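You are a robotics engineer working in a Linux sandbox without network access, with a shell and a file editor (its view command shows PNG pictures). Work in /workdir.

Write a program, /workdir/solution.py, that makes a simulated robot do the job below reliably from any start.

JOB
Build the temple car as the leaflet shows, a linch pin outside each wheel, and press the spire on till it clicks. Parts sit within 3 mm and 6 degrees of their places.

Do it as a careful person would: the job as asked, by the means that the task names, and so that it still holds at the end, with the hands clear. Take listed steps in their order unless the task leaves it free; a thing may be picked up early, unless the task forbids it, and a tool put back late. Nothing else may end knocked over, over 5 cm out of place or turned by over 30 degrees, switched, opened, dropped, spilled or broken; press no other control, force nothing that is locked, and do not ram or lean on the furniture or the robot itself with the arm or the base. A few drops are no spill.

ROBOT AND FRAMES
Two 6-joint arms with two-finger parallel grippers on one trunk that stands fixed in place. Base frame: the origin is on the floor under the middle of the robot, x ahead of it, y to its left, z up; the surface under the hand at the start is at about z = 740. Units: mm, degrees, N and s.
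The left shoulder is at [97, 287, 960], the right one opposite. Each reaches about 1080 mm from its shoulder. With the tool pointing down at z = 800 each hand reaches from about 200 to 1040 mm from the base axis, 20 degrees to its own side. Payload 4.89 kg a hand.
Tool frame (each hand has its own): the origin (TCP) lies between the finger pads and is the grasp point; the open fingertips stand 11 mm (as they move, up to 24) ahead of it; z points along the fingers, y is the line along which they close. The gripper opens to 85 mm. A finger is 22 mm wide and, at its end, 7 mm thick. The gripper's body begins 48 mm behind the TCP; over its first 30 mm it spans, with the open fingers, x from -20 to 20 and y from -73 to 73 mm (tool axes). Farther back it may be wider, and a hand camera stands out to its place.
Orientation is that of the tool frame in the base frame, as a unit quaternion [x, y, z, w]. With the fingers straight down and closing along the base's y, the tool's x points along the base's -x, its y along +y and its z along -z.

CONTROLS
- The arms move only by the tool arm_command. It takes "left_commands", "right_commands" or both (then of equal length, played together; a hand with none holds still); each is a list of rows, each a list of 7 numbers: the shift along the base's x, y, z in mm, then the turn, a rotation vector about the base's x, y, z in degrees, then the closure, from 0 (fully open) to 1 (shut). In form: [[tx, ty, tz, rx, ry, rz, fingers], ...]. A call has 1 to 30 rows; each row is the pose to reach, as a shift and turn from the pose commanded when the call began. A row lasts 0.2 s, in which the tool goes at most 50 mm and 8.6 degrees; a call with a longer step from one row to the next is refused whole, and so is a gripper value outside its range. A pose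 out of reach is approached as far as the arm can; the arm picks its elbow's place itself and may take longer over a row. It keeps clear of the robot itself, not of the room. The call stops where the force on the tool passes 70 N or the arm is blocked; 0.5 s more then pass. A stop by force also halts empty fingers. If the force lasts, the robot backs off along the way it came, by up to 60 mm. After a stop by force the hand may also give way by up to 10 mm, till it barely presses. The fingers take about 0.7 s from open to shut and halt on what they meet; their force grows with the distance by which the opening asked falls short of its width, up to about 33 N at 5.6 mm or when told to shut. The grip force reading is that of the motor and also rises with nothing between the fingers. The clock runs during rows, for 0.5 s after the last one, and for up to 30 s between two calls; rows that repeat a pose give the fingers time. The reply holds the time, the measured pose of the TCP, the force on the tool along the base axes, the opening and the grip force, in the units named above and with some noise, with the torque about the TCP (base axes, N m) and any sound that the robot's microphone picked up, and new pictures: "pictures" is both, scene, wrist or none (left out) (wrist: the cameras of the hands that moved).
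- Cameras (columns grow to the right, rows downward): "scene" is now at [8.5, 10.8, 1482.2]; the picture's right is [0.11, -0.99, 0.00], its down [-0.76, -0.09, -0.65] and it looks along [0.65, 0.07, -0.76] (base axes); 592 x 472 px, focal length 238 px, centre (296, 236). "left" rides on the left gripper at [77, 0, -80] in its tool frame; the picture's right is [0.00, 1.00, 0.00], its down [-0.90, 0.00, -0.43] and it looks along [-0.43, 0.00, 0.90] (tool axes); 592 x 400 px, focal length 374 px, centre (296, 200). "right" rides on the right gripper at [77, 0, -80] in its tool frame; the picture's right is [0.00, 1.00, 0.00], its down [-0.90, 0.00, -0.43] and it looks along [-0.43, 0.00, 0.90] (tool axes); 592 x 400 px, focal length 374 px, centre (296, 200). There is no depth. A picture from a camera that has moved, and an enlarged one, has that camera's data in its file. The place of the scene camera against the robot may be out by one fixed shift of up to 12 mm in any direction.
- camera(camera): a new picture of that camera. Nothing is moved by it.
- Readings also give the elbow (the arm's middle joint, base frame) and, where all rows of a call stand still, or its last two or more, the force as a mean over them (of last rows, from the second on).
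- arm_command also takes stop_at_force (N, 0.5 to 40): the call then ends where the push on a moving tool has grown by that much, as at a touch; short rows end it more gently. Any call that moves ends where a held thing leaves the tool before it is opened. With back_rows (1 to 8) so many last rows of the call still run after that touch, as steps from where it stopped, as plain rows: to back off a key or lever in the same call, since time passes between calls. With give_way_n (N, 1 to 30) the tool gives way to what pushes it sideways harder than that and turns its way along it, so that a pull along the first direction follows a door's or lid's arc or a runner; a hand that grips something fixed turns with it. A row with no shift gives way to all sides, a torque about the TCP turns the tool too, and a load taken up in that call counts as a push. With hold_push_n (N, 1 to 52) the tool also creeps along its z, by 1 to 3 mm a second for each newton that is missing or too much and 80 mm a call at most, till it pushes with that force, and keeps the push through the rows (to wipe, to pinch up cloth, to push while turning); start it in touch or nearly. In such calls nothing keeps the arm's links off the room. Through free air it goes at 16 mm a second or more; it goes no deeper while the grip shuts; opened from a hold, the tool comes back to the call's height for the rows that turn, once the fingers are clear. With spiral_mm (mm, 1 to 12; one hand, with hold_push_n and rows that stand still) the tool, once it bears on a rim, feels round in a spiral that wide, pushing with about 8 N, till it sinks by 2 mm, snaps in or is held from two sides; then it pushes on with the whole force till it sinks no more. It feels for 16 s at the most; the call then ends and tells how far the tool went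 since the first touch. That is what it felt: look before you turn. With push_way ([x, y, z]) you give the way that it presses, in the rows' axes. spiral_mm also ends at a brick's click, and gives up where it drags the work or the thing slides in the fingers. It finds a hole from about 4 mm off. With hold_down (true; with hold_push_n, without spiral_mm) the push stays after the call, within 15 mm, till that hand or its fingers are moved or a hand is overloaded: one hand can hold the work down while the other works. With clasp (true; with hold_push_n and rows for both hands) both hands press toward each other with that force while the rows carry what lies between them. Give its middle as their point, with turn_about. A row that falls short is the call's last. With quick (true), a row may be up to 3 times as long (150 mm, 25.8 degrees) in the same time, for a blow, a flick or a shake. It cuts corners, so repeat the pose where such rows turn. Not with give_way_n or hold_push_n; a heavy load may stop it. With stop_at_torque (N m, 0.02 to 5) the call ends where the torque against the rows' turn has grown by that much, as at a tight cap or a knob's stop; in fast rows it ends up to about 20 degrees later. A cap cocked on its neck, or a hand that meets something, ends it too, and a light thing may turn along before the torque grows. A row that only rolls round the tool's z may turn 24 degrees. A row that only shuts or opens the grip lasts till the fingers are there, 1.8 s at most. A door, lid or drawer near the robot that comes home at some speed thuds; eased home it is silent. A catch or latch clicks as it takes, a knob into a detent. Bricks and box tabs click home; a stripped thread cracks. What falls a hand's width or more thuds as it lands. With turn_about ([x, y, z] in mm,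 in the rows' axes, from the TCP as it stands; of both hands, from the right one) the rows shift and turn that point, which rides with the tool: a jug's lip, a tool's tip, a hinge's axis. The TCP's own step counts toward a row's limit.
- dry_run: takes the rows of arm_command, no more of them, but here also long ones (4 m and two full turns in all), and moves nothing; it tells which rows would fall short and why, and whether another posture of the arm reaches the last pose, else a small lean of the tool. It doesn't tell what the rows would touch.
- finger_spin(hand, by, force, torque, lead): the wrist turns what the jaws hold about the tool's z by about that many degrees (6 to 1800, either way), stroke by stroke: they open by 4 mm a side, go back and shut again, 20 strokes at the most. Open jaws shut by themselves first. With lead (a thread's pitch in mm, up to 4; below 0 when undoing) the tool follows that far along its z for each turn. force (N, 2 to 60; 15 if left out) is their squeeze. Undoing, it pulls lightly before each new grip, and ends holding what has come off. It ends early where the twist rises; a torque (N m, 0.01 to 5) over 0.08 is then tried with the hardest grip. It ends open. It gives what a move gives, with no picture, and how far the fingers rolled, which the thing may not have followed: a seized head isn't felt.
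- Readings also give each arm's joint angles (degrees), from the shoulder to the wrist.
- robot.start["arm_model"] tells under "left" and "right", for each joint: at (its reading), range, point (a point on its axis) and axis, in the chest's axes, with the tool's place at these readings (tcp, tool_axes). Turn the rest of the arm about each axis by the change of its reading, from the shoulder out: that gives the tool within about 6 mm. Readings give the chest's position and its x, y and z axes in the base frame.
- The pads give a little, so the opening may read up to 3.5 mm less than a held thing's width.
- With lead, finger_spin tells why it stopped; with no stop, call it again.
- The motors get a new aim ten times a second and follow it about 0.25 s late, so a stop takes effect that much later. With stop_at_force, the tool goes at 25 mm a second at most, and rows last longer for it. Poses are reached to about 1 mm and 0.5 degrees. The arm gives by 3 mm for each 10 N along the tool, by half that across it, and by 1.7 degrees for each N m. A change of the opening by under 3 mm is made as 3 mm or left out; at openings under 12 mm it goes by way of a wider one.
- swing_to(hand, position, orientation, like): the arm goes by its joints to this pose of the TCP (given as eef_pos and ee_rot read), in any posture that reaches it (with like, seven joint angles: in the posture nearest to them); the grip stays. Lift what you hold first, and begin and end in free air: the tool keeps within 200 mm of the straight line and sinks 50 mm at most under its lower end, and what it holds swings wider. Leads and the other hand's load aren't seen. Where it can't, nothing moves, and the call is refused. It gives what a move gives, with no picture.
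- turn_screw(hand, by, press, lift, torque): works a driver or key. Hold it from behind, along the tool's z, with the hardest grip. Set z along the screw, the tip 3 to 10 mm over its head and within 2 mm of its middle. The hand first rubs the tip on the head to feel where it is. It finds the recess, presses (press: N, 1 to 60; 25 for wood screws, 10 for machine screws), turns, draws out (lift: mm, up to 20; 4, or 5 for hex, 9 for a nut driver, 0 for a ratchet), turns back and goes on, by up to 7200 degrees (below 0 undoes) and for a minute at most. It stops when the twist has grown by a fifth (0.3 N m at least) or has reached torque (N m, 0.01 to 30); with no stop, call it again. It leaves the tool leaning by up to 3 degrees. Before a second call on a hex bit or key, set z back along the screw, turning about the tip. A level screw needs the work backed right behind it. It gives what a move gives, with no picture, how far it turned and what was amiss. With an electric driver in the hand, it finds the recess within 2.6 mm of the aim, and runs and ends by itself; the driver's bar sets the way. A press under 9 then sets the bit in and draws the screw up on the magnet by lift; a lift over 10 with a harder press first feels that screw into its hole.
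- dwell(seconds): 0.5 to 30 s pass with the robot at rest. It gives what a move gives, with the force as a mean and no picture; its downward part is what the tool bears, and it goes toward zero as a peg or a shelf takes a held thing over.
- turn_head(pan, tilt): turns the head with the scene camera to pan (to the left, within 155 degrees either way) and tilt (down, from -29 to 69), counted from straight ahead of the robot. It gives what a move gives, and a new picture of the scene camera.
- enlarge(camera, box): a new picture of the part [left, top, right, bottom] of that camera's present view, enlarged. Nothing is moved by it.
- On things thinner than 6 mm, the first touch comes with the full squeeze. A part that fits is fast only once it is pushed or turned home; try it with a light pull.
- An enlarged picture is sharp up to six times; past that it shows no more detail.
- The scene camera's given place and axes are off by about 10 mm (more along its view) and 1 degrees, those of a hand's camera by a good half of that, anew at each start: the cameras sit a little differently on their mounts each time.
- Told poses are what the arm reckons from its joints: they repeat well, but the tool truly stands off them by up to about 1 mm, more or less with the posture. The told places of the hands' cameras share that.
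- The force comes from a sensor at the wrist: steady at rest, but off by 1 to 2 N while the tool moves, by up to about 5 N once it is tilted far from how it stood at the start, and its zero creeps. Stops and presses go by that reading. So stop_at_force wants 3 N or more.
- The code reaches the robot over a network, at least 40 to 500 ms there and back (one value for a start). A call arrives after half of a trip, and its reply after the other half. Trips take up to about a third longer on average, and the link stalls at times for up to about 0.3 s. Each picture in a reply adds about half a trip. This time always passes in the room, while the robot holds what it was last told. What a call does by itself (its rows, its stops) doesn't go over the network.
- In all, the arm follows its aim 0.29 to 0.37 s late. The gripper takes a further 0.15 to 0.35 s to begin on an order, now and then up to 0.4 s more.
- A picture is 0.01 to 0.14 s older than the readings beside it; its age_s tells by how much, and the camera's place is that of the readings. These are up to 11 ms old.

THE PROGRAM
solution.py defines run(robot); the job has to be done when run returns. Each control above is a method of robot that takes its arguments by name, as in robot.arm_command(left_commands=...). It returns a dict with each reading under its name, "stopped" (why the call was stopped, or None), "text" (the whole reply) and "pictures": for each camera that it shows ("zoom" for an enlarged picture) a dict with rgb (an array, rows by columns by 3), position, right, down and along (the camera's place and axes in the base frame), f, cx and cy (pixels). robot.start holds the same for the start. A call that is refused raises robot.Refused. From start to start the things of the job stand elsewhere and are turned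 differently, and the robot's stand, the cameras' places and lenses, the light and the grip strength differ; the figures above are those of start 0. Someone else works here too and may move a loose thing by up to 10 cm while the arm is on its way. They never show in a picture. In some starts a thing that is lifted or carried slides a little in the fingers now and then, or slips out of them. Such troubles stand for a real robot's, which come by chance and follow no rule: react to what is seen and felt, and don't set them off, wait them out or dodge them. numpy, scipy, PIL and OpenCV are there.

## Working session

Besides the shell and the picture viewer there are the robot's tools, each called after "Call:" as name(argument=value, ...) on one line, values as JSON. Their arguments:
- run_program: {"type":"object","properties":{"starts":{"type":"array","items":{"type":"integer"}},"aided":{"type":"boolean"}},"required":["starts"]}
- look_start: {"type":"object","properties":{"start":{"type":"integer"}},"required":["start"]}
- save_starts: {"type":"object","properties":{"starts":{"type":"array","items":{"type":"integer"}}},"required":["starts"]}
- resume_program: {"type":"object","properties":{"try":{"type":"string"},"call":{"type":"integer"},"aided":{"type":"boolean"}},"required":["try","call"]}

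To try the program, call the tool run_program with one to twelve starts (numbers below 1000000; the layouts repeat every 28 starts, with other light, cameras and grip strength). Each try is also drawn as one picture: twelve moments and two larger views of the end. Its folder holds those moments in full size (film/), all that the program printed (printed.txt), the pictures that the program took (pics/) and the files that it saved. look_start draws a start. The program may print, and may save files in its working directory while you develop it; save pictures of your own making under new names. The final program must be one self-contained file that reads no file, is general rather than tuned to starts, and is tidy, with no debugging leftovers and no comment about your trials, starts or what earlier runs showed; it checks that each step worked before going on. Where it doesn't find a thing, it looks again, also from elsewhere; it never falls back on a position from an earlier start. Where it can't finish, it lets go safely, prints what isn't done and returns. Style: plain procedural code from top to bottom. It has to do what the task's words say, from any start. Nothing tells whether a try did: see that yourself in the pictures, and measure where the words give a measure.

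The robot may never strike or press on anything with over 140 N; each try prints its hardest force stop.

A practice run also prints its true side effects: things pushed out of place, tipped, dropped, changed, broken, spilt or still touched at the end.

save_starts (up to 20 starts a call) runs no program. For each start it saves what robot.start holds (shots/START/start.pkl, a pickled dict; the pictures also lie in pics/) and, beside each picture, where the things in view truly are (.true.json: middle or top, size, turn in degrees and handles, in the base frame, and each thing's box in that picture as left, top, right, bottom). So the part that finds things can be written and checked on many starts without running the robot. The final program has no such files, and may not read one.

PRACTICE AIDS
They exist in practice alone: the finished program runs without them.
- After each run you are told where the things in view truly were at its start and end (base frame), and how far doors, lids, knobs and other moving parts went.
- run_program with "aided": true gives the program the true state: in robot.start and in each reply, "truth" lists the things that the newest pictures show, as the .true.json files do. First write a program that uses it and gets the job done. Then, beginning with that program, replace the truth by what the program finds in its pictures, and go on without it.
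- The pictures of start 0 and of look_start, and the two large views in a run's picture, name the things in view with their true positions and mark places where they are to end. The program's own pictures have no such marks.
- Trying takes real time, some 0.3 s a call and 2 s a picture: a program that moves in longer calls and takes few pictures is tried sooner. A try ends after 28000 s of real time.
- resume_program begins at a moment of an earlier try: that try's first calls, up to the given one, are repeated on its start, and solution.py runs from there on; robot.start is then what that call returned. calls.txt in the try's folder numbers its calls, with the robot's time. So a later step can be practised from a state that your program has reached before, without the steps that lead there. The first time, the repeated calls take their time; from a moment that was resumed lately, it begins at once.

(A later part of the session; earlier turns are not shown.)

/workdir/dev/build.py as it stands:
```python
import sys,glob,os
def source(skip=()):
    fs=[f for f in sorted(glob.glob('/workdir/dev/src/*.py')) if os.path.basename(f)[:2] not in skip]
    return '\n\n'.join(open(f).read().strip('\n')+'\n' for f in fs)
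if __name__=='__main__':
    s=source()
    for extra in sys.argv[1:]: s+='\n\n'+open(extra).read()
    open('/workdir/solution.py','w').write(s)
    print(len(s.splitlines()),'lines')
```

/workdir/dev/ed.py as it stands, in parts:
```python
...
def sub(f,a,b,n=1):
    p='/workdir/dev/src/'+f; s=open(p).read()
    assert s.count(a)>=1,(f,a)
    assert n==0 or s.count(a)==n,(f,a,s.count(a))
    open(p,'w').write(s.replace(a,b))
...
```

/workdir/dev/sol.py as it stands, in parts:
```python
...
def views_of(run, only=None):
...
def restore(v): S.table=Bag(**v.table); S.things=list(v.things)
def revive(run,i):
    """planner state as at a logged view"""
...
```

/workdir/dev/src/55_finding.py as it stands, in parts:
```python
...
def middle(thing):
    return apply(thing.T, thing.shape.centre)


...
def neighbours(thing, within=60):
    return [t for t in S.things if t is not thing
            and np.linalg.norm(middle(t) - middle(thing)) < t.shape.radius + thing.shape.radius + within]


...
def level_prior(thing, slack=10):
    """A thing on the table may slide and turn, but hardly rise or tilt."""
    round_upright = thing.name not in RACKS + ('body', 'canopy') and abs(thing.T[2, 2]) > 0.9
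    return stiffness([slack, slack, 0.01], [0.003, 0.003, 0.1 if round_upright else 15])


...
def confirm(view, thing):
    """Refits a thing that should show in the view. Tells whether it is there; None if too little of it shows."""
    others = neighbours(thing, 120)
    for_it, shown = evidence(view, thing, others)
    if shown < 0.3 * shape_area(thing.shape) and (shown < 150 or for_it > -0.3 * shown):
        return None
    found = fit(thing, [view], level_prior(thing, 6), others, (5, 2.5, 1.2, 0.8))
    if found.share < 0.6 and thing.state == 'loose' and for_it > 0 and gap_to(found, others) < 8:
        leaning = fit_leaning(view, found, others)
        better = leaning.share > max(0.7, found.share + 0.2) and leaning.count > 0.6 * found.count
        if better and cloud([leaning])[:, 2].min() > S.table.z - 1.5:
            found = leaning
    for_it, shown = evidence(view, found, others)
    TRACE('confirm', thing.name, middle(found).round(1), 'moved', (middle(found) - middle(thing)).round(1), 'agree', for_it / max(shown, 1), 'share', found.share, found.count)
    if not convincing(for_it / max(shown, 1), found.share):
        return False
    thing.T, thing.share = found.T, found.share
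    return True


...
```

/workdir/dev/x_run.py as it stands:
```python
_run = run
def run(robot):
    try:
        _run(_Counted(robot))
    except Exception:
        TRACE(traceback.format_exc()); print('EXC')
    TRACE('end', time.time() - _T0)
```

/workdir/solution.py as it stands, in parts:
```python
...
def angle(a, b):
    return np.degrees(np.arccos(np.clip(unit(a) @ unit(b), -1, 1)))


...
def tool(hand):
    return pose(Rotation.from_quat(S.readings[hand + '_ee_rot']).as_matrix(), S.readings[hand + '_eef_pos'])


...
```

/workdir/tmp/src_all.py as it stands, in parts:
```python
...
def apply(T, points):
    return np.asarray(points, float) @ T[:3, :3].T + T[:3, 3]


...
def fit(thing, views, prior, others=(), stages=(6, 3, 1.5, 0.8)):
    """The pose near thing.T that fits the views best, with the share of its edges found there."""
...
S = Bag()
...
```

View /workdir/tmp/v.png

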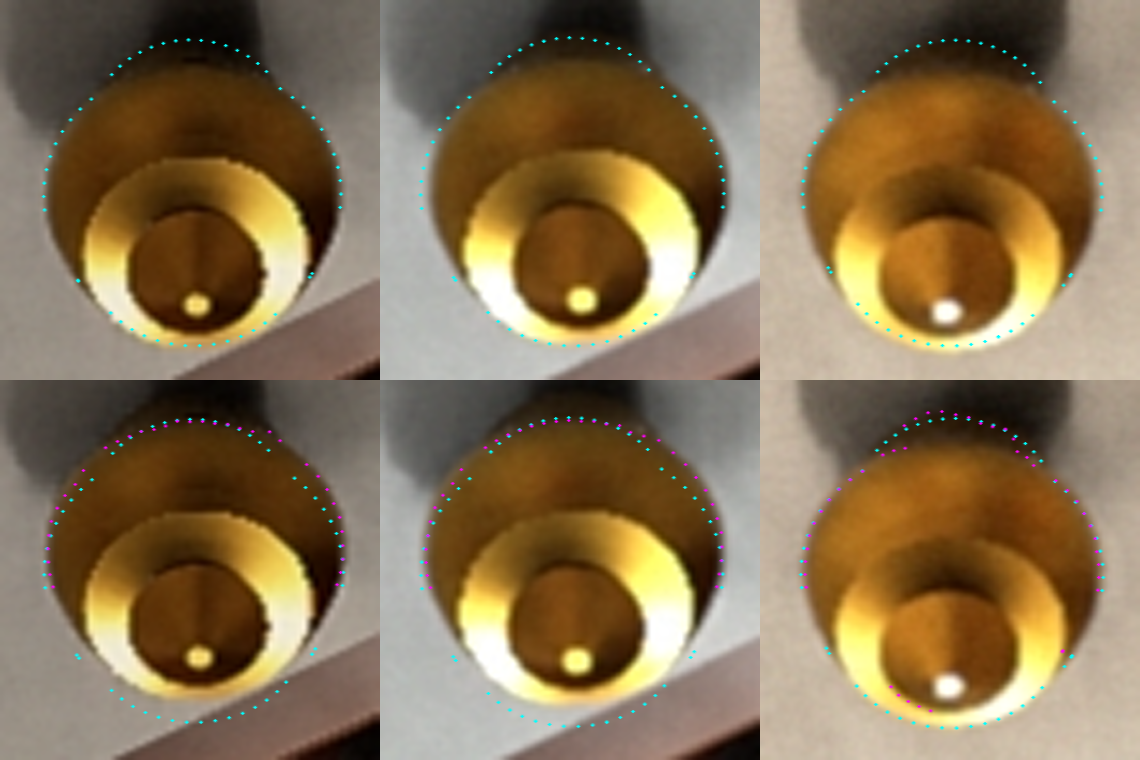

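```bash
cd /workdir/dev; export OMP_NUM_THREADS=1; grep -E " pick " ../runs/03[012]_start*/log.txt | sed -e 's/.*runs\///' -e 's/\/log.txt: */ /' | awk '{print $1, substr($4,2), $7}' > /tmp/cases.txt; wc -l /tmp/cases.txt
cat > /tmp/a.py <<'EOF'
from sol import *
from collections import defaultdict
cases=defaultdict(list)
for line in open('/tmp/cases.txt'):
    run,i,name=line.split(); cases[run].append((int(i),name))
res=defaultdict(list)
for run,cs in cases.items():
    vs=views_of(run,[i for i,_ in cs])
    for i,name in cs:
        v=vs[i]; restore(v)
        c=[t for t in S.things if t.name.startswith(name) and t.state=='loose']
        if not c: continue
        g=min(c,key=lambda t:np.linalg.norm(middle(t)-apply(v.tool,(0,0,95))))
        tr=[np.array(t['centre']) for t in v.truth or [] if name in t['name'] and np.linalg.norm(np.array(t['centre'])-middle(g))<10]
        if not tr: continue
        o=neighbours(g,120)
        a=fit(g,[v],level_prior(g,6),o,(5,2.5,1.2,0.8)); b=fit(g,[v],level_prior(g,6),o,(1.5,0.8))
        e=lambda f:np.linalg.norm((middle(f)-tr[0])[:2])
        res[name].append((e(g),e(a),e(b),a.share,b.share))
        if max(e(a),e(b))>2.2 and abs(e(a)-e(b))>0.7: print(run,i,name,'prior %.1f wide %.1f narrow %.1f shares %.2f %.2f'%res[name][-1])
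for n,r in res.items():
    r=np.array(r); best=np.where(r[:,4]>r[:,3],r[:,2],r[:,1])
    print(n,len(r),'mean',r[:,:3].mean(0).round(2),best.mean().round(2),'>2:',(r[:,:3]>2).sum(0),(best>2).sum())
EOF
time python3 - < /tmp/a.py
```

```text
815 /tmp/cases.txt
031_start142 48 wheel prior 0.8 wide 3.9 narrow 2.8 shares 0.48 0.45
031_start146 130 urn prior 0.4 wide 3.4 narrow 1.0 shares 0.51 0.44
032_start174 108 urn prior 1.2 wide 3.6 narrow 1.7 shares 0.53 0.49
pin 228 mean [0.68 0.62 0.62] 0.62 >2: [3 0 0] 0
wheel 167 mean [0.8  0.64 0.64] 0.64 >2: [5 1 1] 1
urn 44 mean [0.93 0.8  0.7 ] 0.8 >2: [2 2 0] 2
pillar 160 mean [0.6  0.45 0.45] 0.45 >2: [0 0 0] 0
canopy 39 mean [1.04 0.73 0.73] 0.73 >2: [1 0 0] 0
green 37 mean [0.77 0.56 0.56] 0.56 >2: [0 0 0] 0
red 38 mean [0.7  0.55 0.55] 0.55 >2: [0 0 0] 0
yellow 12 mean [0.74 0.62 0.62] 0.62 >2: [0 0 0] 0
spire 7 mean [0.78 0.53 0.53] 0.53 >2: [0 0 0] 0
real	0m42.906s
user	0m42.139s
sys	0m0.940s
```

```bash
cd /workdir/dev; export OMP_NUM_THREADS=1; cat > /tmp/a.py <<'EOF'
from ed import *
sub('55_finding.py', '''    if found.share < 0.6 and thing.state == 'loose' and for_it > 0 and''', '''    if found.share < 0.6:
        unmoved = fit(thing, [view], level_prior(thing, 6), others, (1.5, 0.8))
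        found = unmoved if unmoved.share > found.share - 0.1 else found
    if found.share < 0.6 and thing.state == 'loose' and for_it > 0 and''')
EOF
python3 - < /tmp/a.py
cat > /tmp/a.py <<'EOF'
from sol import *
for run,i,name in (('031_start141',143,'green'),('031_start142',48,'wheel'),('031_start146',130,'urn'),('032_start174',108,'urn'),('032_start145',90,'urn'),('030_start121',144,'green'),('030_start121',146,'green')):
    v=revive(run,int(i))
    c=[t for t in S.things if t.name.startswith(name) and t.state=='loose']
    g=min(c,key=lambda t:np.linalg.norm(middle(t)-v.tool[:3,3]))
    r=confirm(v,g)
    tr=[(t['centre'],t['tilt']) for t in v.truth if name in t['name'] and np.linalg.norm(np.array(t['centre'])-middle(g))<20]
    print(run,i,name,r,middle(g).round(1),'tilt %.1f share %.2f'%(angle(g.T[:3,2],Z),g.share),tr)
EOF
python3 - < /tmp/a.py; python3 final.py | grep -v shadows; rm -rf ../tmp/src_033; cp -r src ../tmp/src_033; cp ../solution.py ../tmp/solution_033.py; head -30 ../solution.py; grep -n -E "TRACE|KEEP|truth|open\(|import" ../solution.py; awk 'length>120' ../solution.py | wc -l
```

```text
031_start141 143 green True [ 605.5 -228.3  762.2] tilt 2.1 share 0.92 [([606.0, -228.0, 763.0], 2)]
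031_start142 48 wheel True [ 652.1 -250.4  753.8] tilt 14.9 share 0.87 [([652.0, -250.0, 754.0], 77)]
031_start146 130 urn True [651.  -42.  765.1] tilt 0.0 share 0.44 [([652.0, -42.0, 765.0], 0)]
032_start174 108 urn True [650.3 -41.9 764.6] tilt 0.0 share 0.49 [([652.0, -42.0, 765.0], 0)]
032_start145 90 urn True [ 909.6 -180.   765.5] tilt 0.0 share 0.59 [([910.0, -180.0, 765.0], 0)]
030_start121 144 green True [ 616.  -261.4  762.5] tilt 14.2 share 0.87 [([616.0, -261.0, 763.0], 14)]
030_start121 146 green True [ 616.5 -260.4  762. ] tilt 13.8 share 0.86 [([616.0, -260.0, 763.0], 14)]
unused local find_leaflet score
unused local seek_car score
UNDEFINED lathe place
attributes never read set()
2815 lines
"""Builds the toy temple car of the leaflet: wheels, linch pins, urn, pillars, canopy, roof tiers, spire."""

from functools import lru_cache
from itertools import product
from types import SimpleNamespace

import cv2
import numpy as np
from scipy import ndimage
from scipy.optimize import least_squares
from scipy.spatial import cKDTree
from scipy.spatial.transform import Rotation

X, Y, Z = np.eye(3)
RED, GREEN, GOLD, WOOD, CREAM, DARK, PLAIN, HOLE = range(8)


class Bag(SimpleNamespace):
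    """A record that equals only itself."""
    __eq__ = object.__eq__
    __ne__ = object.__ne__
    __hash__ = object.__hash__


# ---------------------------------------------------------------- poses

def unit(v):
    v = np.asarray(v, float)
    return v / np.linalg.norm(v)

3:from functools import lru_cache
4:from itertools import product
5:from types import SimpleNamespace
7:import cv2
8:import numpy as np
9:from scipy import ndimage
10:from scipy.optimize import least_squares
11:from scipy.spatial import cKDTree
12:from scipy.spatial.transform import Rotation
0
```

Call:
run_program(starts=[14,15,16,17,18,19,20,21,22,23,24,25], aided=false)

```text
start 14: the program ran to its end; ended at 1244 s after 483 calls; force stops 0; side effects: none; picture: runs/033_start14/film.png
truly, at the start (base frame, mm): car body middle [560.0, -42.0, 779.0], turned -153.0 degrees; car wheel middle [762.0, 128.0, 768.0], turned 9.0 degrees; linch pin middle [679.0, 112.0, 746.0], turned -66.0 degrees; car pillar middle [530.0, 280.0, 787.0], turned -90.0 degrees; car wheel middle [605.0, 160.0, 768.0], turned -112.0 degrees; linch pin middle [542.0, 106.0, 746.0], turned 144.0 degrees; car pillar middle [590.0, 280.0, 787.0], turned -90.0 degrees; car wheel middle [727.0, 19.0, 768.0], turned 17.0 degrees; linch pin middle [720.0, -161.0, 746.0], turned -29.0 degrees; car pillar middle [530.0, -280.0, 787.0], turned -90.0 degrees; car wheel middle [672.0, -227.0, 768.0], turned -101.0 degrees; linch pin middle [611.0, -235.0, 746.0], turned 20.0 degrees; car pillar middle [590.0, -280.0, 787.0], turned -90.0 degrees; little brass urn middle [579.0, 376.0, 765.0], turned 72.0 degrees; car canopy middle [819.0, 312.0, 795.0], turned -26.0 degrees; green roof tier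 middle [785.0, -350.0, 752.0], turned -46.0 degrees
truly, at the end (base frame, mm): car body middle [639.0, -63.0, 779.0], turned -142.0 degrees; car wheel middle [655.0, 8.0, 771.0], turned -142.0 degrees; linch pin middle [551.0, -75.0, 777.0], turned 129.0 degrees; car pillar middle [595.0, -59.0, 853.0], turned -127.0 degrees; car wheel middle [623.0, -135.0, 771.0], turned -142.0 degrees; linch pin middle [670.0, 19.0, 777.0], turned -56.0 degrees; car pillar middle [634.0, -107.0, 853.0], turned -81.0 degrees; car wheel middle [566.0, -62.0, 771.0], turned -142.0 degrees; linch pin middle [608.0, -146.0, 777.0], turned -157.0 degrees; car pillar middle [645.0, -20.0, 853.0], turned -66.0 degrees; car canopy middle [639.0, -64.0, 943.0], turned -51.0 degrees; green roof tier middle [639.0, -65.0, 927.0], turned -23.0 degrees; red roof tier middle [639.0, -64.0, 951.0], turned -163.0 degrees; yellow roof tier middle [639.0, -64.0, 975.0], turned -143.0 degrees; brass spire middle [639.0, -64.0, 1010.0], turned -82.0 degrees
The temple car is built and its spire has clicked.

start 15: the program ran to its end; ended at 1641 s after 802 calls; force stops 0; side effects: none; picture: runs/033_start15/film.png
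truly, at the start (base frame, mm): car body middle [775.0, -100.0, 779.0], turned -90.0 degrees; car wheel middle [637.0, -24.0, 768.0], turned 67.0 degrees; linch pin middle [763.0, 91.0, 749.0], turned 78.0 degrees; car pillar middle [630.0, 180.0, 787.0], turned -90.0 degrees; car wheel middle [882.0, 51.0, 768.0], turned 115.0 degrees; linch pin middle [970.0, 136.0, 746.0], turned 97.0 degrees; car pillar middle [690.0, 180.0, 787.0], turned -90.0 degrees; car wheel middle [634.0, -140.0, 768.0], turned -45.0 degrees; linch pin middle [709.0, -255.0, 746.0], turned 135.0 degrees; car pillar middle [630.0, -380.0, 787.0], turned -90.0 degrees; car wheel middle [655.0, -468.0, 768.0], turned 110.0 degrees; linch pin middle [848.0, -498.0, 746.0], turned -44.0 degrees; car pillar middle [690.0, -380.0, 787.0], turned -90.0 degrees; little brass urn middle [898.0, -138.0, 765.0], turned -19.0 degrees; car canopy middle [806.0, 307.0, 795.0], turned -139.0 degrees; green roof tier middle [829.0, -408.0, 752.0], turned 88.0 degrees
truly, at the end (base frame, mm): car body middle [773.0, 5.0, 779.0], turned -118.0 degrees; car wheel middle [786.0, -67.0, 771.0], turned 62.0 degrees; linch pin middle [763.0, 91.0, 749.0], turned 78.0 degrees; car pillar middle [630.0, 180.0, 787.0], turned -90.0 degrees; car wheel middle [760.0, 77.0, 772.0], turned 65.0 degrees; car pillar middle [690.0, 180.0, 787.0], turned -90.0 degrees; car wheel middle [840.0, 32.0, 771.0], turned -118.0 degrees; linch pin middle [709.0, -255.0, 746.0], turned 135.0 degrees; car pillar middle [630.0, -380.0, 787.0], turned -90.0 degrees; car wheel middle [700.0, -480.0, 768.0], turned 60.0 degrees; car pillar middle [690.0, -380.0, 787.0], turned -90.0 degrees; little brass urn middle [898.0, -138.0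, 765.0], turned -19.0 degrees; car canopy middle [806.0, 307.0, 795.0], turned -139.0 degrees; green roof tier middle [829.0, -408.0, 752.0], turned 88.0 degrees; red roof tier middle [648.0, 264.0, 752.0], turned 180.0 degrees; yellow roof tier middle [673.0, -578.0, 752.0], turned 103.0 degrees
Setback: the wheel does not go into its place
Setback: the wheel does not go into its place
Setback: the wheel does not go into its place
Setback: the wheel does not go into its place
Setback: the wheel does not go into its place
Setback: the wheel does not go into its place
Setback: the wheel does not go into its place
Setback: the wheel does not go into its place
Setback: the wheel does not go into its place
Setback: the wheel does not go into its place
Setback: the wheel does not go into its place
Not done: wheel not mounted; pin not mounted; pin not mounted; pin not mounted; pin not mounted; urn not mounted; pillar not mounted; pillar not mounted; pillar not mounted; pillar not mounted; canopy not mounted; green tier not mounted; red tier not mounted; yellow tier not mounted; spire not mounted; spire not clicked

start 16: the program ran to its end; ended at 1333 s after 578 calls; force stops 0; side effects: none; picture: runs/033_start16/film.png
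truly, at the start (base frame, mm): car body middle [769.0, -140.0, 779.0], turned 88.0 degrees; car wheel middle [625.0, -85.0, 768.0], turned 120.0 degrees; linch pin middle [846.0, 53.0, 746.0], turned 34.0 degrees; car pillar middle [630.0, 180.0, 787.0], turned -90.0 degrees; car wheel middle [721.0, 6.0, 768.0], turned -171.0 degrees; linch pin middle [887.0, -224.0, 746.0], turned -99.0 degrees; car pillar middle [690.0, 180.0, 787.0], turned -90.0 degrees; car wheel middle [658.0, -532.0, 768.0], turned -118.0 degrees; linch pin middle [623.0, -230.0, 746.0], turned 139.0 degrees; car pillar middle [630.0, -380.0, 787.0], turned -90.0 degrees; car wheel middle [691.0, -302.0, 768.0], turned 170.0 degrees; linch pin middle [759.0, -352.0, 746.0], turned 10.0 degrees; car pillar middle [690.0, -380.0, 787.0], turned -90.0 degrees; little brass urn middle [785.0, 8.0, 765.0], turned -101.0 degrees; car canopy middle [814.0, 239.0, 795.0], turned -176.0 degrees; green roof tier middle [914.0, -375.0, 752.0], turned -85.0 degrees
truly, at the end (base frame, mm): car body middle [728.0, -62.0, 779.0], turned 64.0 degrees; linch pin middle [737.0, -150.0, 777.0], turned 169.0 degrees; car pillar middle [687.0, -76.0, 853.0], turned -101.0 degrees; car wheel middle [712.0, 9.0, 771.0], turned 64.0 degrees; car pillar middle [713.0, -21.0, 853.0], turned -116.0 degrees; car wheel middle [745.0, -133.0, 771.0], turned -115.0 degrees; linch pin middle [655.0, -110.0, 777.0], turned 63.0 degrees; car pillar middle [770.0, -47.0, 853.0], turned -56.0 degrees; car wheel middle [662.0, -93.0, 771.0], turned -116.0 degrees; car pillar middle [742.0, -103.0, 853.0], turned -67.0 degrees; little brass urn middle [728.0, -62.0, 831.0], turned 11.0 degrees; car canopy middle [728.0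, -62.0, 943.0], turned 154.0 degrees; green roof tier middle [729.0, -62.0, 927.0], turned -67.0 degrees; red roof tier middle [728.0, -62.0, 951.0], turned -73.0 degrees; yellow roof tier middle [728.0, -62.0, 975.0], turned -109.0 degrees; brass spire middle [728.0, -62.0, 1010.0], turned -162.0 degrees
Setback: stopped in row 5 (left hand): the held thing left the tool; the commanded pose is now the measured one
Setback: stopped in row 6 (right hand): the held thing left the tool; the commanded pose is now the measured one
Setback: stopped in row 6 (left hand): the held thing left the tool; the commanded pose is now the measured one
Setback: stopped in row 7 (left hand): the held thing left the tool; the commanded pose is now the measured one
The temple car is built and its spire has clicked.

start 17: the program ran to its end; ended at 1208 s after 501 calls; force stops 0; side effects: none; picture: runs/033_start17/film.png
truly, at the start (base frame, mm): car body middle [812.0, -58.0, 779.0], turned 168.0 degrees; car wheel middle [659.0, 85.0, 768.0], turned -2.0 degrees; linch pin middle [799.0, 192.0, 746.0], turned -167.0 degrees; car pillar middle [630.0, 230.0, 787.0], turned -90.0 degrees; car wheel middle [694.0, 323.0, 768.0], turned -142.0 degrees; linch pin middle [814.0, 139.0, 746.0], turned 115.0 degrees; car pillar middle [690.0, 230.0, 787.0], turned -90.0 degrees; car wheel middle [669.0, -154.0, 768.0], turned 8.0 degrees; linch pin middle [875.0, -276.0, 746.0], turned 30.0 degrees; car pillar middle [630.0, -330.0, 787.0], turned -90.0 degrees; car wheel middle [906.0, -369.0, 768.0], turned -166.0 degrees; linch pin middle [771.0, -363.0, 746.0], turned -101.0 degrees; car pillar middle [690.0, -330.0, 787.0], turned -90.0 degrees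; little brass urn middle [781.0, -264.0, 765.0], turned 1.0 degrees; car canopy middle [857.0, 287.0, 795.0], turned -7.0 degrees; green roof tier middle [643.0, -433.0, 752.0], turned -128.0 degrees
truly, at the end (base frame, mm): car body middle [732.0, -39.0, 779.0], turned 180.0 degrees; car wheel middle [788.0, -85.0, 771.0], turned 0.0 degrees; car pillar middle [700.0, -70.0, 853.0], turned -120.0 degrees; car wheel middle [676.0, 8.0, 771.0], turned 180.0 degrees; linch pin middle [808.0, 6.0, 777.0], turned 15.0 degrees; car pillar middle [764.0, -8.0, 853.0], turned -90.0 degrees; car wheel middle [789.0, 7.0, 771.0], turned 180.0 degrees; linch pin middle [808.0, -86.0, 777.0], turned -105.0 degrees; car pillar middle [701.0, -8.0, 853.0], turned -61.0 degrees; car wheel middle [675.0, -84.0, 771.0], turned 180.0 degrees; linch pin middle [657.0, 7.0, 777.0], turned 171.0 degrees; car pillar middle [762.0, -70.0, 853.0], turned -75.0 degrees; little brass urn middle [732.0, -39.0, 831.0], turned 15.0 degrees; car canopy middle [732.0, -39.0, 943.0], turned -1.0 degrees; green roof tier middle [731.0, -40.0, 927.0], turned -97.0 degrees; red roof tier middle [732.0, -40.0, 951.0], turned -134.0 degrees
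Setback: the fingers shut to 0 mm on the pin
The temple car is built and its spire has clicked.

start 18: the program ran to its end; ended at 1137 s after 483 calls; force stops 0; side effects: none; picture: runs/033_start18/film.png
truly, at the start (base frame, mm): car body middle [746.0, -121.0, 779.0], turned 166.0 degrees; car wheel middle [534.0, 95.0, 768.0], turned 173.0 degrees; linch pin middle [771.0, 145.0, 746.0], turned 163.0 degrees; car pillar middle [580.0, 180.0, 787.0], turned -90.0 degrees; car wheel middle [649.0, 35.0, 768.0], turned 147.0 degrees; linch pin middle [744.0, 67.0, 746.0], turned 50.0 degrees; car pillar middle [640.0, 180.0, 787.0], turned -90.0 degrees; car wheel middle [573.0, -269.0, 769.0], turned -134.0 degrees; linch pin middle [894.0, -228.0, 746.0], turned -13.0 degrees; car pillar middle [580.0, -380.0, 787.0], turned -90.0 degrees; car wheel middle [647.0, -541.0, 768.0], turned -110.0 degrees; linch pin middle [771.0, -346.0, 746.0], turned 99.0 degrees; car pillar middle [640.0, -380.0, 787.0], turned -90.0 degrees; little brass urn middle [557.0, -79.0, 765.0], turned 21.0 degrees; car canopy middle [742.0, 283.0, 795.0], turned -111.0 degrees; green roof tier middle [880.0, -394.0, 752.0], turned 35.0 degrees
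truly, at the end (base frame, mm): car body middle [706.0, -80.0, 779.0], turned 178.0 degrees; car wheel middle [647.0, -123.0, 771.0], turned 178.0 degrees; linch pin middle [780.0, -129.0, 777.0], turned -108.0 degrees; car pillar middle [736.0, -112.0, 853.0], turned -122.0 degrees; car wheel middle [760.0, -128.0, 771.0], turned 178.0 degrees; linch pin middle [632.0, -30.0, 777.0], turned 85.0 degrees; car pillar middle [676.0, -47.0, 853.0], turned -108.0 degrees; car wheel middle [764.0, -36.0, 771.0], turned -2.0 degrees; linch pin middle [783.0, -36.0, 777.0], turned 0.0 degrees; car pillar middle [673.0, -110.0, 853.0], turned -77.0 degrees; car wheel middle [651.0, -31.0, 771.0], turned -2.0 degrees; car pillar middle [738.0, -50.0, 853.0], turned -62.0 degrees; little brass urn middle [705.0, -80.0, 831.0], turned 19.0 degrees; car canopy middle [705.0, -80.0, 943.0], turned 177.0 degrees; green roof tier middle [705.0, -80.0, 927.0], turned 61.0 degrees; red roof tier middle [705.0, -80.0, 951.0], turned 81.0 degrees
The temple car is built and its spire has clicked.

start 19: the program ran to its end; ended at 1047 s after 422 calls; force stops 0; side effects: none; picture: runs/033_start19/film.png
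truly, at the start (base frame, mm): car body middle [636.0, -107.0, 779.0], turned -96.0 degrees; car wheel middle [540.0, 63.0, 768.0], turned 134.0 degrees; linch pin middle [714.0, -253.0, 746.0], turned -28.0 degrees; car pillar middle [530.0, 180.0, 787.0], turned -90.0 degrees; car wheel middle [717.0, 197.0, 768.0], turned -178.0 degrees; linch pin middle [682.0, 87.0, 746.0], turned 147.0 degrees; car pillar middle [590.0, 180.0, 787.0], turned -90.0 degrees; car wheel middle [502.0, -78.0, 768.0], turned -30.0 degrees; linch pin middle [575.0, -471.0, 746.0], turned -32.0 degrees; car pillar middle [530.0, -380.0, 787.0], turned -90.0 degrees; car wheel middle [509.0, -528.0, 768.0], turned -156.0 degrees; linch pin middle [791.0, -25.0, 746.0], turned 143.0 degrees; car pillar middle [590.0, -380.0, 787.0], turned -90.0 degrees; little brass urn middle [803.0, 49.0, 765.0], turned -20.0 degrees; car canopy middle [738.0, 338.0, 795.0], turned -163.0 degrees; green roof tier middle [849.0, -404.0, 752.0], turned -112.0 degrees
truly, at the end (base frame, mm): car body middle [636.0, -108.0, 779.0], turned -96.0 degrees; car wheel middle [676.0, -169.0, 771.0], turned 84.0 degrees; linch pin middle [690.0, -38.0, 777.0], turned 173.0 degrees; car pillar middle [601.0, -135.0, 853.0], turned -111.0 degrees; car wheel middle [596.0, -47.0, 771.0], turned 84.0 degrees; linch pin middle [581.0, -178.0, 777.0], turned 84.0 degrees; car pillar middle [608.0, -74.0, 853.0], turned -112.0 degrees; car wheel middle [688.0, -56.0, 771.0], turned -97.0 degrees; linch pin middle [599.0, -28.0, 777.0], turned 171.0 degrees; car pillar middle [664.0, -141.0, 853.0], turned -66.0 degrees; car wheel middle [584.0, -158.0, 771.0], turned -96.0 degrees; linch pin middle [673.0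, -188.0, 777.0], turned 81.0 degrees; car pillar middle [671.0, -80.0, 853.0], turned -81.0 degrees; little brass urn middle [635.0, -108.0, 831.0], turned -41.0 degrees; car canopy middle [636.0, -108.0, 943.0], turned 174.0 degrees; green roof tier middle [635.0, -108.0, 927.0], turned -89.0 degrees
The temple car is built and its spire has clicked.

start 20: the program ran to its end; ended at 1086 s after 478 calls; force stops 0; side effects: none; picture: runs/033_start20/film.png
truly, at the start (base frame, mm): car body middle [584.0, -215.0, 779.0], turned 79.0 degrees; car wheel middle [623.0, 269.0, 768.0], turned 27.0 degrees; linch pin middle [723.0, -92.0, 746.0], turned -121.0 degrees; car pillar middle [480.0, 130.0, 787.0], turned -90.0 degrees; car wheel middle [557.0, 248.0, 768.0], turned -173.0 degrees; linch pin middle [565.0, -45.0, 746.0], turned 16.0 degrees; car pillar middle [540.0, 130.0, 787.0], turned -90.0 degrees; car wheel middle [444.0, -166.0, 768.0], turned -135.0 degrees; linch pin middle [712.0, -265.0, 746.0], turned -161.0 degrees; car pillar middle [480.0, -430.0, 787.0], turned -90.0 degrees; car wheel middle [492.0, 11.0, 768.0], turned -14.0 degrees; linch pin middle [639.0, -401.0, 746.0], turned 96.0 degrees; car pillar middle [540.0, -430.0, 787.0], turned -90.0 degrees; little brass urn middle [628.0, -26.0, 765.0], turned 174.0 degrees; car canopy middle [754.0, 152.0, 795.0], turned 86.0 degrees; green roof tier middle [733.0, -505.0, 752.0], turned -16.0 degrees
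truly, at the end (base frame, mm): car body middle [583.0, -177.0, 779.0], turned 78.0 degrees; car wheel middle [527.0, -223.0, 771.0], turned 79.0 degrees; linch pin middle [612.0, -260.0, 777.0], turned 78.0 degrees; car wheel middle [550.0, -112.0, 771.0], turned 78.0 degrees; car wheel middle [617.0, -241.0, 771.0], turned -102.0 degrees; linch pin middle [553.0, -93.0, 777.0], turned -157.0 degrees; car pillar middle [559.0, -140.0, 853.0], turned -56.0 degrees; car wheel middle [640.0, -131.0, 771.0], turned -102.0 degrees; car pillar middle [546.0, -201.0, 853.0], turned -72.0 degrees; little brass urn middle [583.0, -176.0, 831.0], turned 162.0 degrees; car canopy middle [584.0, -177.0, 943.0], turned 79.0 degrees; green roof tier middle [584.0, -177.0, 927.0], turned 19.0 degrees; red roof tier middle [583.0, -178.0, 951.0], turned -137.0 degrees; yellow roof tier middle [583.0, -177.0, 975.0], turned 5.0 degrees; brass spire middle [584.0, -177.0, 1010.0], turned -36.0 degrees
Setback: stopped in row 5 (left hand): the held thing left the tool; the commanded pose is now the measured one
Setback: stopped in row 25 (right hand): the held thing left the tool; the commanded pose is now the measured one
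The temple car is built and its spire has clicked.

start 21: the program ran to its end; ended at 1026 s after 470 calls; force stops 0; side effects: none; picture: runs/033_start21/film.png
truly, at the start (base frame, mm): car body middle [749.0, -64.0, 779.0], turned -89.0 degrees; car wheel middle [740.0, 75.0, 768.0], turned -173.0 degrees; linch pin middle [987.0, 150.0, 746.0], turned -30.0 degrees; car pillar middle [580.0, 230.0, 787.0], turned -90.0 degrees; car wheel middle [649.0, 318.0, 768.0], turned 106.0 degrees; linch pin middle [577.0, 98.0, 746.0], turned 158.0 degrees; car pillar middle [640.0, 230.0, 787.0], turned -90.0 degrees; car wheel middle [645.0, -192.0, 768.0], turned -89.0 degrees; linch pin middle [706.0, -448.0, 746.0], turned 19.0 degrees; car pillar middle [580.0, -330.0, 787.0], turned -90.0 degrees; car wheel middle [738.0, -281.0, 768.0], turned 5.0 degrees; linch pin middle [751.0, -460.0, 746.0], turned 126.0 degrees; car pillar middle [640.0, -330.0, 787.0], turned -90.0 degrees; little brass urn middle [614.0, 4.0, 765.0], turned 116.0 degrees; car canopy middle [754.0, 289.0, 795.0], turned -18.0 degrees; green roof tier middle [592.0, -467.0, 752.0], turned 86.0 degrees
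truly, at the end (base frame, mm): car body middle [730.0, -44.0, 779.0], turned -112.0 degrees; car pillar middle [713.0, -4.0, 853.0], turned -142.0 degrees; car wheel middle [709.0, 26.0, 771.0], turned 68.0 degrees; linch pin middle [659.0, -98.0, 777.0], turned 160.0 degrees; car wheel middle [666.0, -80.0, 771.0], turned -112.0 degrees; linch pin middle [717.0, 43.0, 777.0], turned 61.0 degrees; car pillar middle [690.0, -61.0, 853.0], turned -67.0 degrees; car wheel middle [751.0, -114.0, 771.0], turned 68.0 degrees; little brass urn middle [730.0, -45.0, 831.0], turned 109.0 degrees; car canopy middle [731.0, -45.0, 943.0], turned -22.0 degrees; green roof tier middle [731.0, -45.0, 927.0], turned 123.0 degrees; red roof tier middle [730.0, -45.0, 951.0], turned 122.0 degrees; yellow roof tier middle [731.0, -45.0, 975.0], turned -127.0 degrees; brass spire middle [731.0, -45.0, 1010.0], turned 65.0 degrees
Setback: stopped in row 7 (right hand): the held thing left the tool; the commanded pose is now the measured one
The temple car is built and its spire has clicked.

start 22: the program ran to its end; ended at 1080 s after 470 calls; force stops 0; side effects: none; picture: runs/033_start22/film.png
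truly, at the start (base frame, mm): car body middle [785.0, -129.0, 779.0], turned -90.0 degrees; car wheel middle [683.0, 59.0, 768.0], turned 33.0 degrees; linch pin middle [880.0, 1.0, 746.0], turned -173.0 degrees; car pillar middle [630.0, 130.0, 787.0], turned -90.0 degrees; car wheel middle [641.0, -142.0, 768.0], turned 119.0 degrees; linch pin middle [788.0, -299.0, 746.0], turned 152.0 degrees; car pillar middle [690.0, 130.0, 787.0], turned -90.0 degrees; car wheel middle [725.0, -602.0, 768.0], turned -162.0 degrees; linch pin middle [881.0, -288.0, 746.0], turned 12.0 degrees; car pillar middle [630.0, -430.0, 787.0], turned -90.0 degrees; car wheel middle [634.0, -478.0, 768.0], turned -79.0 degrees; linch pin middle [645.0, -553.0, 746.0], turned -102.0 degrees; car pillar middle [690.0, -430.0, 787.0], turned -90.0 degrees; little brass urn middle [592.0, -14.0, 765.0], turned -94.0 degrees; car canopy middle [829.0, 151.0, 795.0], turned -81.0 degrees; green roof tier middle [941.0, -386.0, 752.0], turned -94.0 degrees
truly, at the end (base frame, mm): car body middle [747.0, -109.0, 779.0], turned -101.0 degrees; car wheel middle [713.0, -44.0, 771.0], turned -101.0 degrees; car wheel middle [803.0, -62.0, 771.0], turned 79.0 degrees; car wheel middle [691.0, -155.0, 771.0], turned -101.0 degrees; car pillar middle [722.0, -72.0, 853.0], turned -71.0 degrees; car wheel middle [782.0, -172.0, 771.0], turned -101.0 degrees; car pillar middle [711.0, -133.0, 853.0], turned -71.0 degrees; little brass urn middle [747.0, -109.0, 831.0], turned -105.0 degrees; car canopy middle [748.0, -108.0, 943.0], turned 169.0 degrees; green roof tier middle [748.0, -108.0, 927.0], turned -71.0 degrees; red roof tier middle [748.0, -107.0, 951.0], turned 70.0 degrees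; yellow roof tier middle [748.0, -107.0, 975.0], turned 160.0 degrees; brass spire middle [748.0, -108.0, 1010.0], turned 49.0 degrees
The temple car is built and its spire has clicked.

start 23: the program ran to its end; ended at 1192 s after 494 calls; force stops 0; side effects: none; picture: runs/033_start23/film.png
truly, at the start (base frame, mm): car body middle [625.0, -100.0, 779.0], turned -90.0 degrees; car wheel middle [566.0, 295.0, 768.0], turned -54.0 degrees; linch pin middle [834.0, 128.0, 746.0], turned -98.0 degrees; car pillar middle [480.0, 180.0, 787.0], turned -90.0 degrees; car wheel middle [656.0, 175.0, 768.0], turned 89.0 degrees; linch pin middle [468.0, 295.0, 746.0], turned 134.0 degrees; car pillar middle [540.0, 180.0, 787.0], turned -90.0 degrees; car wheel middle [595.0, -545.0, 768.0], turned 158.0 degrees; linch pin middle [508.0, -41.0, 746.0], turned -88.0 degrees; car pillar middle [480.0, -380.0, 787.0], turned -90.0 degrees; car wheel middle [657.0, -290.0, 768.0], turned -28.0 degrees; linch pin middle [533.0, -306.0, 746.0], turned -22.0 degrees; car pillar middle [540.0, -380.0, 787.0], turned -90.0 degrees; little brass urn middle [645.0, 56.0, 765.0], turned -164.0 degrees; car canopy middle [857.0, 290.0, 795.0], turned 160.0 degrees; green roof tier middle [691.0, -426.0, 752.0], turned 23.0 degrees
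truly, at the end (base frame, mm): car body middle [625.0, -100.0, 779.0], turned -90.0 degrees; car wheel middle [671.0, -156.0, 771.0], turned -90.0 degrees; linch pin middle [578.0, -25.0, 777.0], turned -90.0 degrees; car wheel middle [671.0, -44.0, 771.0], turned 90.0 degrees; linch pin middle [580.0, -175.0, 777.0], turned 41.0 degrees; car pillar middle [594.0, -131.0, 853.0], turned -165.0 degrees; car wheel middle [579.0, -157.0, 771.0], turned -90.0 degrees; linch pin middle [672.0, -176.0, 777.0], turned 76.0 degrees; car wheel middle [579.0, -44.0, 771.0], turned -90.0 degrees; linch pin middle [670.0, -24.0, 777.0], turned 170.0 degrees; car pillar middle [595.0, -68.0, 853.0], turned -60.0 degrees; little brass urn middle [625.0, -99.0, 831.0], turned -179.0 degrees; car canopy middle [626.0, -100.0, 943.0], turned 90.0 degrees; green roof tier middle [626.0, -100.0, 927.0], turned 55.0 degrees; red roof tier middle [626.0, -100.0, 951.0], turned 53.0 degrees; yellow roof tier middle [626.0, -100.0, 975.0], turned 79.0 degrees
Setback: stopped in row 6 (right hand): the held thing left the tool; the commanded pose is now the measured one
Setback: stopped in row 7 (right hand): the held thing left the tool; the commanded pose is now the measured one
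Setback: stopped in row 7 (left hand): the held thing left the tool; the commanded pose is now the measured one
Setback: stopped in row 5 (left hand): the held thing left the tool; the commanded pose is now the measured one
Setback: stopped in row 9 (left hand): the held thing left the tool; the commanded pose is now the measured one
The temple car is built and its spire has clicked.

start 24: the program ran to its end; ended at 845 s after 231 calls; force stops 0; side effects: none; picture: runs/033_start24/film.png
truly, at the start (base frame, mm): car body middle [801.0, -160.0, 779.0], turned 100.0 degrees; car wheel middle [800.0, 70.0, 751.0], turned 44.0 degrees; linch pin middle [646.0, 100.0, 748.0], turned 94.0 degrees; car pillar middle [630.0, 180.0, 787.0], turned -90.0 degrees; car wheel middle [839.0, 25.0, 768.0], turned -34.0 degrees; linch pin middle [656.0, 340.0, 746.0], turned -24.0 degrees; car pillar middle [690.0, 180.0, 787.0], turned -90.0 degrees; car wheel middle [945.0, -481.0, 768.0], turned -71.0 degrees; linch pin middle [628.0, -184.0, 746.0], turned -55.0 degrees; car pillar middle [630.0, -380.0, 787.0], turned -90.0 degrees; car wheel middle [759.0, -370.0, 768.0], turned 162.0 degrees; car pillar middle [690.0, -380.0, 787.0], turned -90.0 degrees; little brass urn middle [605.0, 248.0, 765.0], turned -101.0 degrees; car canopy middle [817.0, 322.0, 795.0], turned 168.0 degrees; green roof tier middle [856.0, -392.0, 752.0], turned -98.0 degrees; red roof tier middle [945.0, 180.0, 752.0], turned 171.0 degrees
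truly, at the end (base frame, mm): car body middle [720.0, -65.0, 779.0], turned 111.0 degrees; car wheel middle [783.0, -101.0, 771.0], turned 111.0 degrees; car pillar middle [630.0, 180.0, 787.0], turned -90.0 degrees; car wheel middle [697.0, -134.0, 771.0], turned -69.0 degrees; linch pin middle [704.0, -152.0, 777.0], turned -154.0 degrees; car pillar middle [690.0, 180.0, 787.0], turned -90.0 degrees; car wheel middle [742.0, 5.0, 771.0], turned -69.0 degrees; linch pin middle [650.0, -11.0, 777.0], turned 122.0 degrees; car pillar middle [630.0, -380.0, 787.0], turned -90.0 degrees; car wheel middle [657.0, -29.0, 771.0], turned 111.0 degrees; linch pin middle [736.0, 22.0, 777.0], turned 114.0 degrees; car pillar middle [690.0, -380.0, 787.0], turned -90.0 degrees; little brass urn middle [605.0, 248.0, 765.0], turned -101.0 degrees; car canopy middle [817.0, 322.0, 795.0], turned 168.0 degrees; green roof tier middle [856.0, -392.0, 752.0], turned -98.0 degrees; red roof tier middle [945.0, 180.0, 752.0], turned 171.0 degrees
Setback: the pin cannot be got at where it lies
Setback: the pin cannot be got at where it lies
Setback: the pin cannot be got at where it lies
Setback: the pin cannot be got at where it lies
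Setback: the pin cannot be got at where it lies
Setback: the pin cannot be got at where it lies
Setback: the pin cannot be got at where it lies
Setback: the pin cannot be got at where it lies
Setback: the pin cannot be got at where it lies
Not done: pin not mounted; urn not mounted; pillar not mounted; pillar not mounted; pillar not mounted; pillar not mounted; canopy not mounted; green tier not mounted; red tier not mounted; yellow tier not mounted; spire not mounted; spire not clicked

start 25: the program ran to its end; ended at 1236 s after 527 calls; force stops 0; side effects: none; picture: runs/033_start25/film.png
truly, at the start (base frame, mm): car body middle [780.0, 38.0, 779.0], turned -91.0 degrees; car wheel middle [765.0, 410.0, 768.0], turned -144.0 degrees; linch pin middle [835.0, 199.0, 746.0], turned -11.0 degrees; car pillar middle [630.0, 330.0, 787.0], turned -90.0 degrees; car wheel middle [805.0, 273.0, 768.0], turned -119.0 degrees; car pillar middle [690.0, 330.0, 787.0], turned -90.0 degrees; car wheel middle [641.0, 99.0, 768.0], turned -60.0 degrees; linch pin middle [754.0, -373.0, 746.0], turned 72.0 degrees; car pillar middle [630.0, -230.0, 787.0], turned -90.0 degrees; car wheel middle [908.0, 4.0, 768.0], turned -40.0 degrees; linch pin middle [736.0, -168.0, 749.0], turned 28.0 degrees; car pillar middle [690.0, -230.0, 787.0], turned -90.0 degrees; little brass urn middle [617.0, -63.0, 765.0], turned 107.0 degrees; car canopy middle [873.0, 464.0, 795.0], turned 63.0 degrees; green roof tier middle [868.0, -307.0, 752.0], turned 174.0 degrees; red roof tier middle [667.0, 438.0, 752.0], turned -36.0 degrees
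truly, at the end (base frame, mm): car body middle [721.0, 37.0, 779.0], turned -79.0 degrees; car wheel middle [665.0, 84.0, 771.0], turned 100.0 degrees; linch pin middle [781.0, -29.0, 777.0], turned 115.0 degrees; car wheel middle [776.0, -10.0, 771.0], turned -79.0 degrees; linch pin middle [663.0, 102.0, 777.0], turned -65.0 degrees; car pillar middle [685.0, 61.0, 853.0], turned -110.0 degrees; car wheel middle [756.0, 101.0, 771.0], turned -79.0 degrees; linch pin middle [690.0, -46.0, 777.0], turned -80.0 degrees; car pillar middle [696.0, 1.0, 853.0], turned -80.0 degrees; car wheel middle [686.0, -27.0, 771.0], turned 101.0 degrees; linch pin middle [752.0, 120.0, 777.0], turned 51.0 degrees; car pillar middle [757.0, 13.0, 853.0], turned -64.0 degrees; little brass urn middle [720.0, 37.0, 831.0], turned 117.0 degrees; car canopy middle [721.0, 36.0, 943.0], turned 10.0 degrees; green roof tier middle [721.0, 37.0, 927.0], turned -162.0 degrees; red roof tier middle [721.0, 36.0, 951.0], turned -70.0 degrees
Setback: the fingers shut to 0 mm on the pin
The temple car is built and its spire has clicked.
```

```bash
cd /workdir; ls runs/033_start15 runs/033_start15/pics | head -30; ls runs/033_start15/pics | wc -l; ls runs/033_start15/film
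```

```text
runs/033_start15:
calls.txt
film
film.png
pics
printed.txt
solution.py

runs/033_start15/pics:
000_left.json
000_left.png
000_right.json
000_right.png
000_scene.json
000_scene.png
004_scene.json
004_scene.png
007_right.json
007_right.png
010_right.json
010_right.png
012_right.json
012_right.png
015_right.json
015_right.png
017_right.json
017_right.png
020_right.json
020_right.png
029_left.json
546
00_0s.png
01_44s.png
02_85s.png
03_172s.png
04_272s.png
05_385s.png
06_596s.png
07_779s.png
08_962s.png
09_1186s.png
10_1387s.png
11_1641s.png
```

View /workdir/runs/033_start15/film.png

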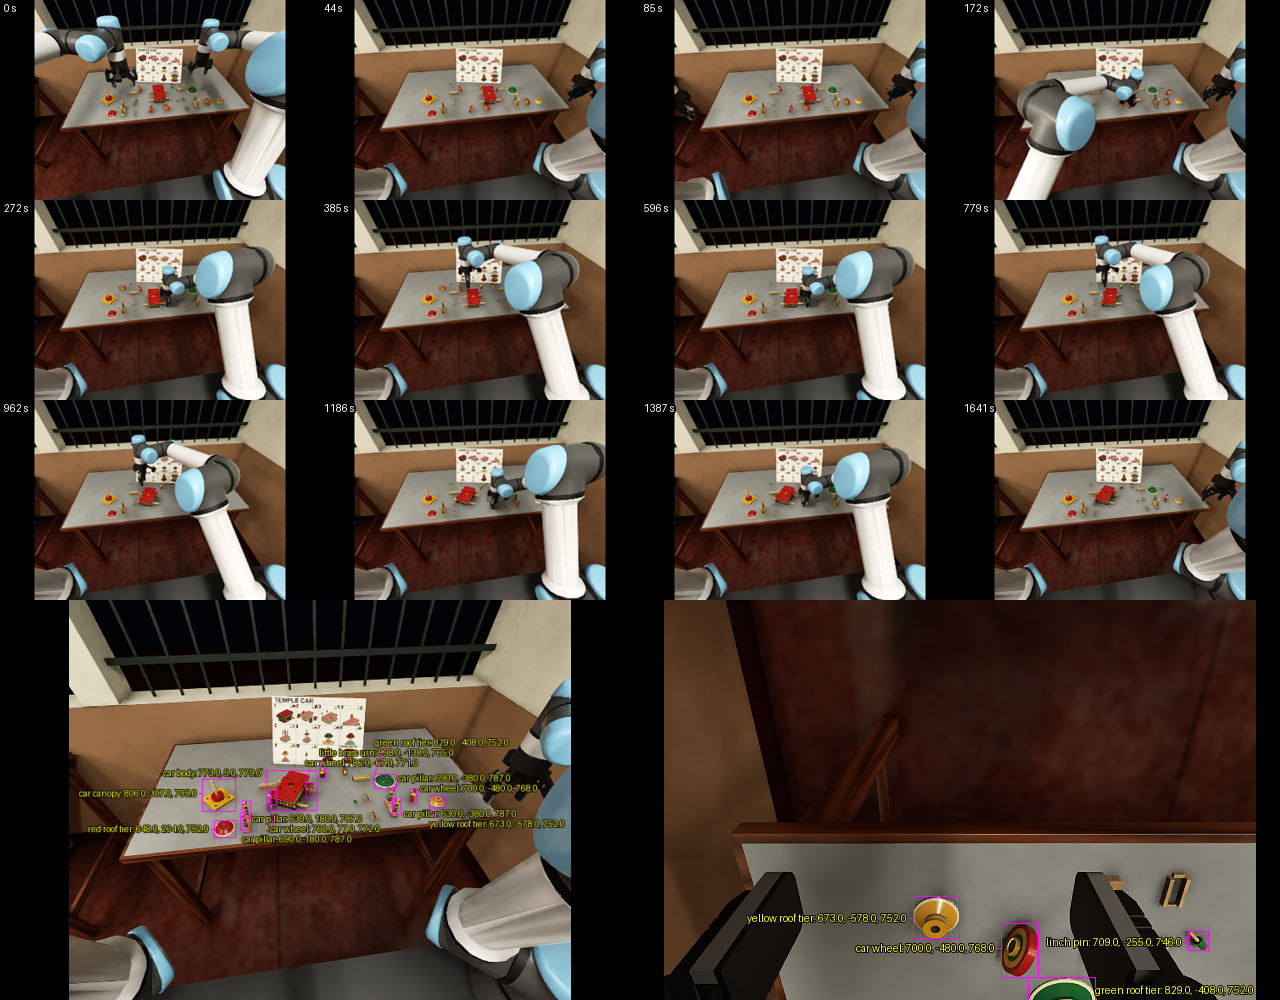

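```bash
cd /workdir/dev; python3 build.py x_trace.py x_run.py
```

```text
2883 lines
```

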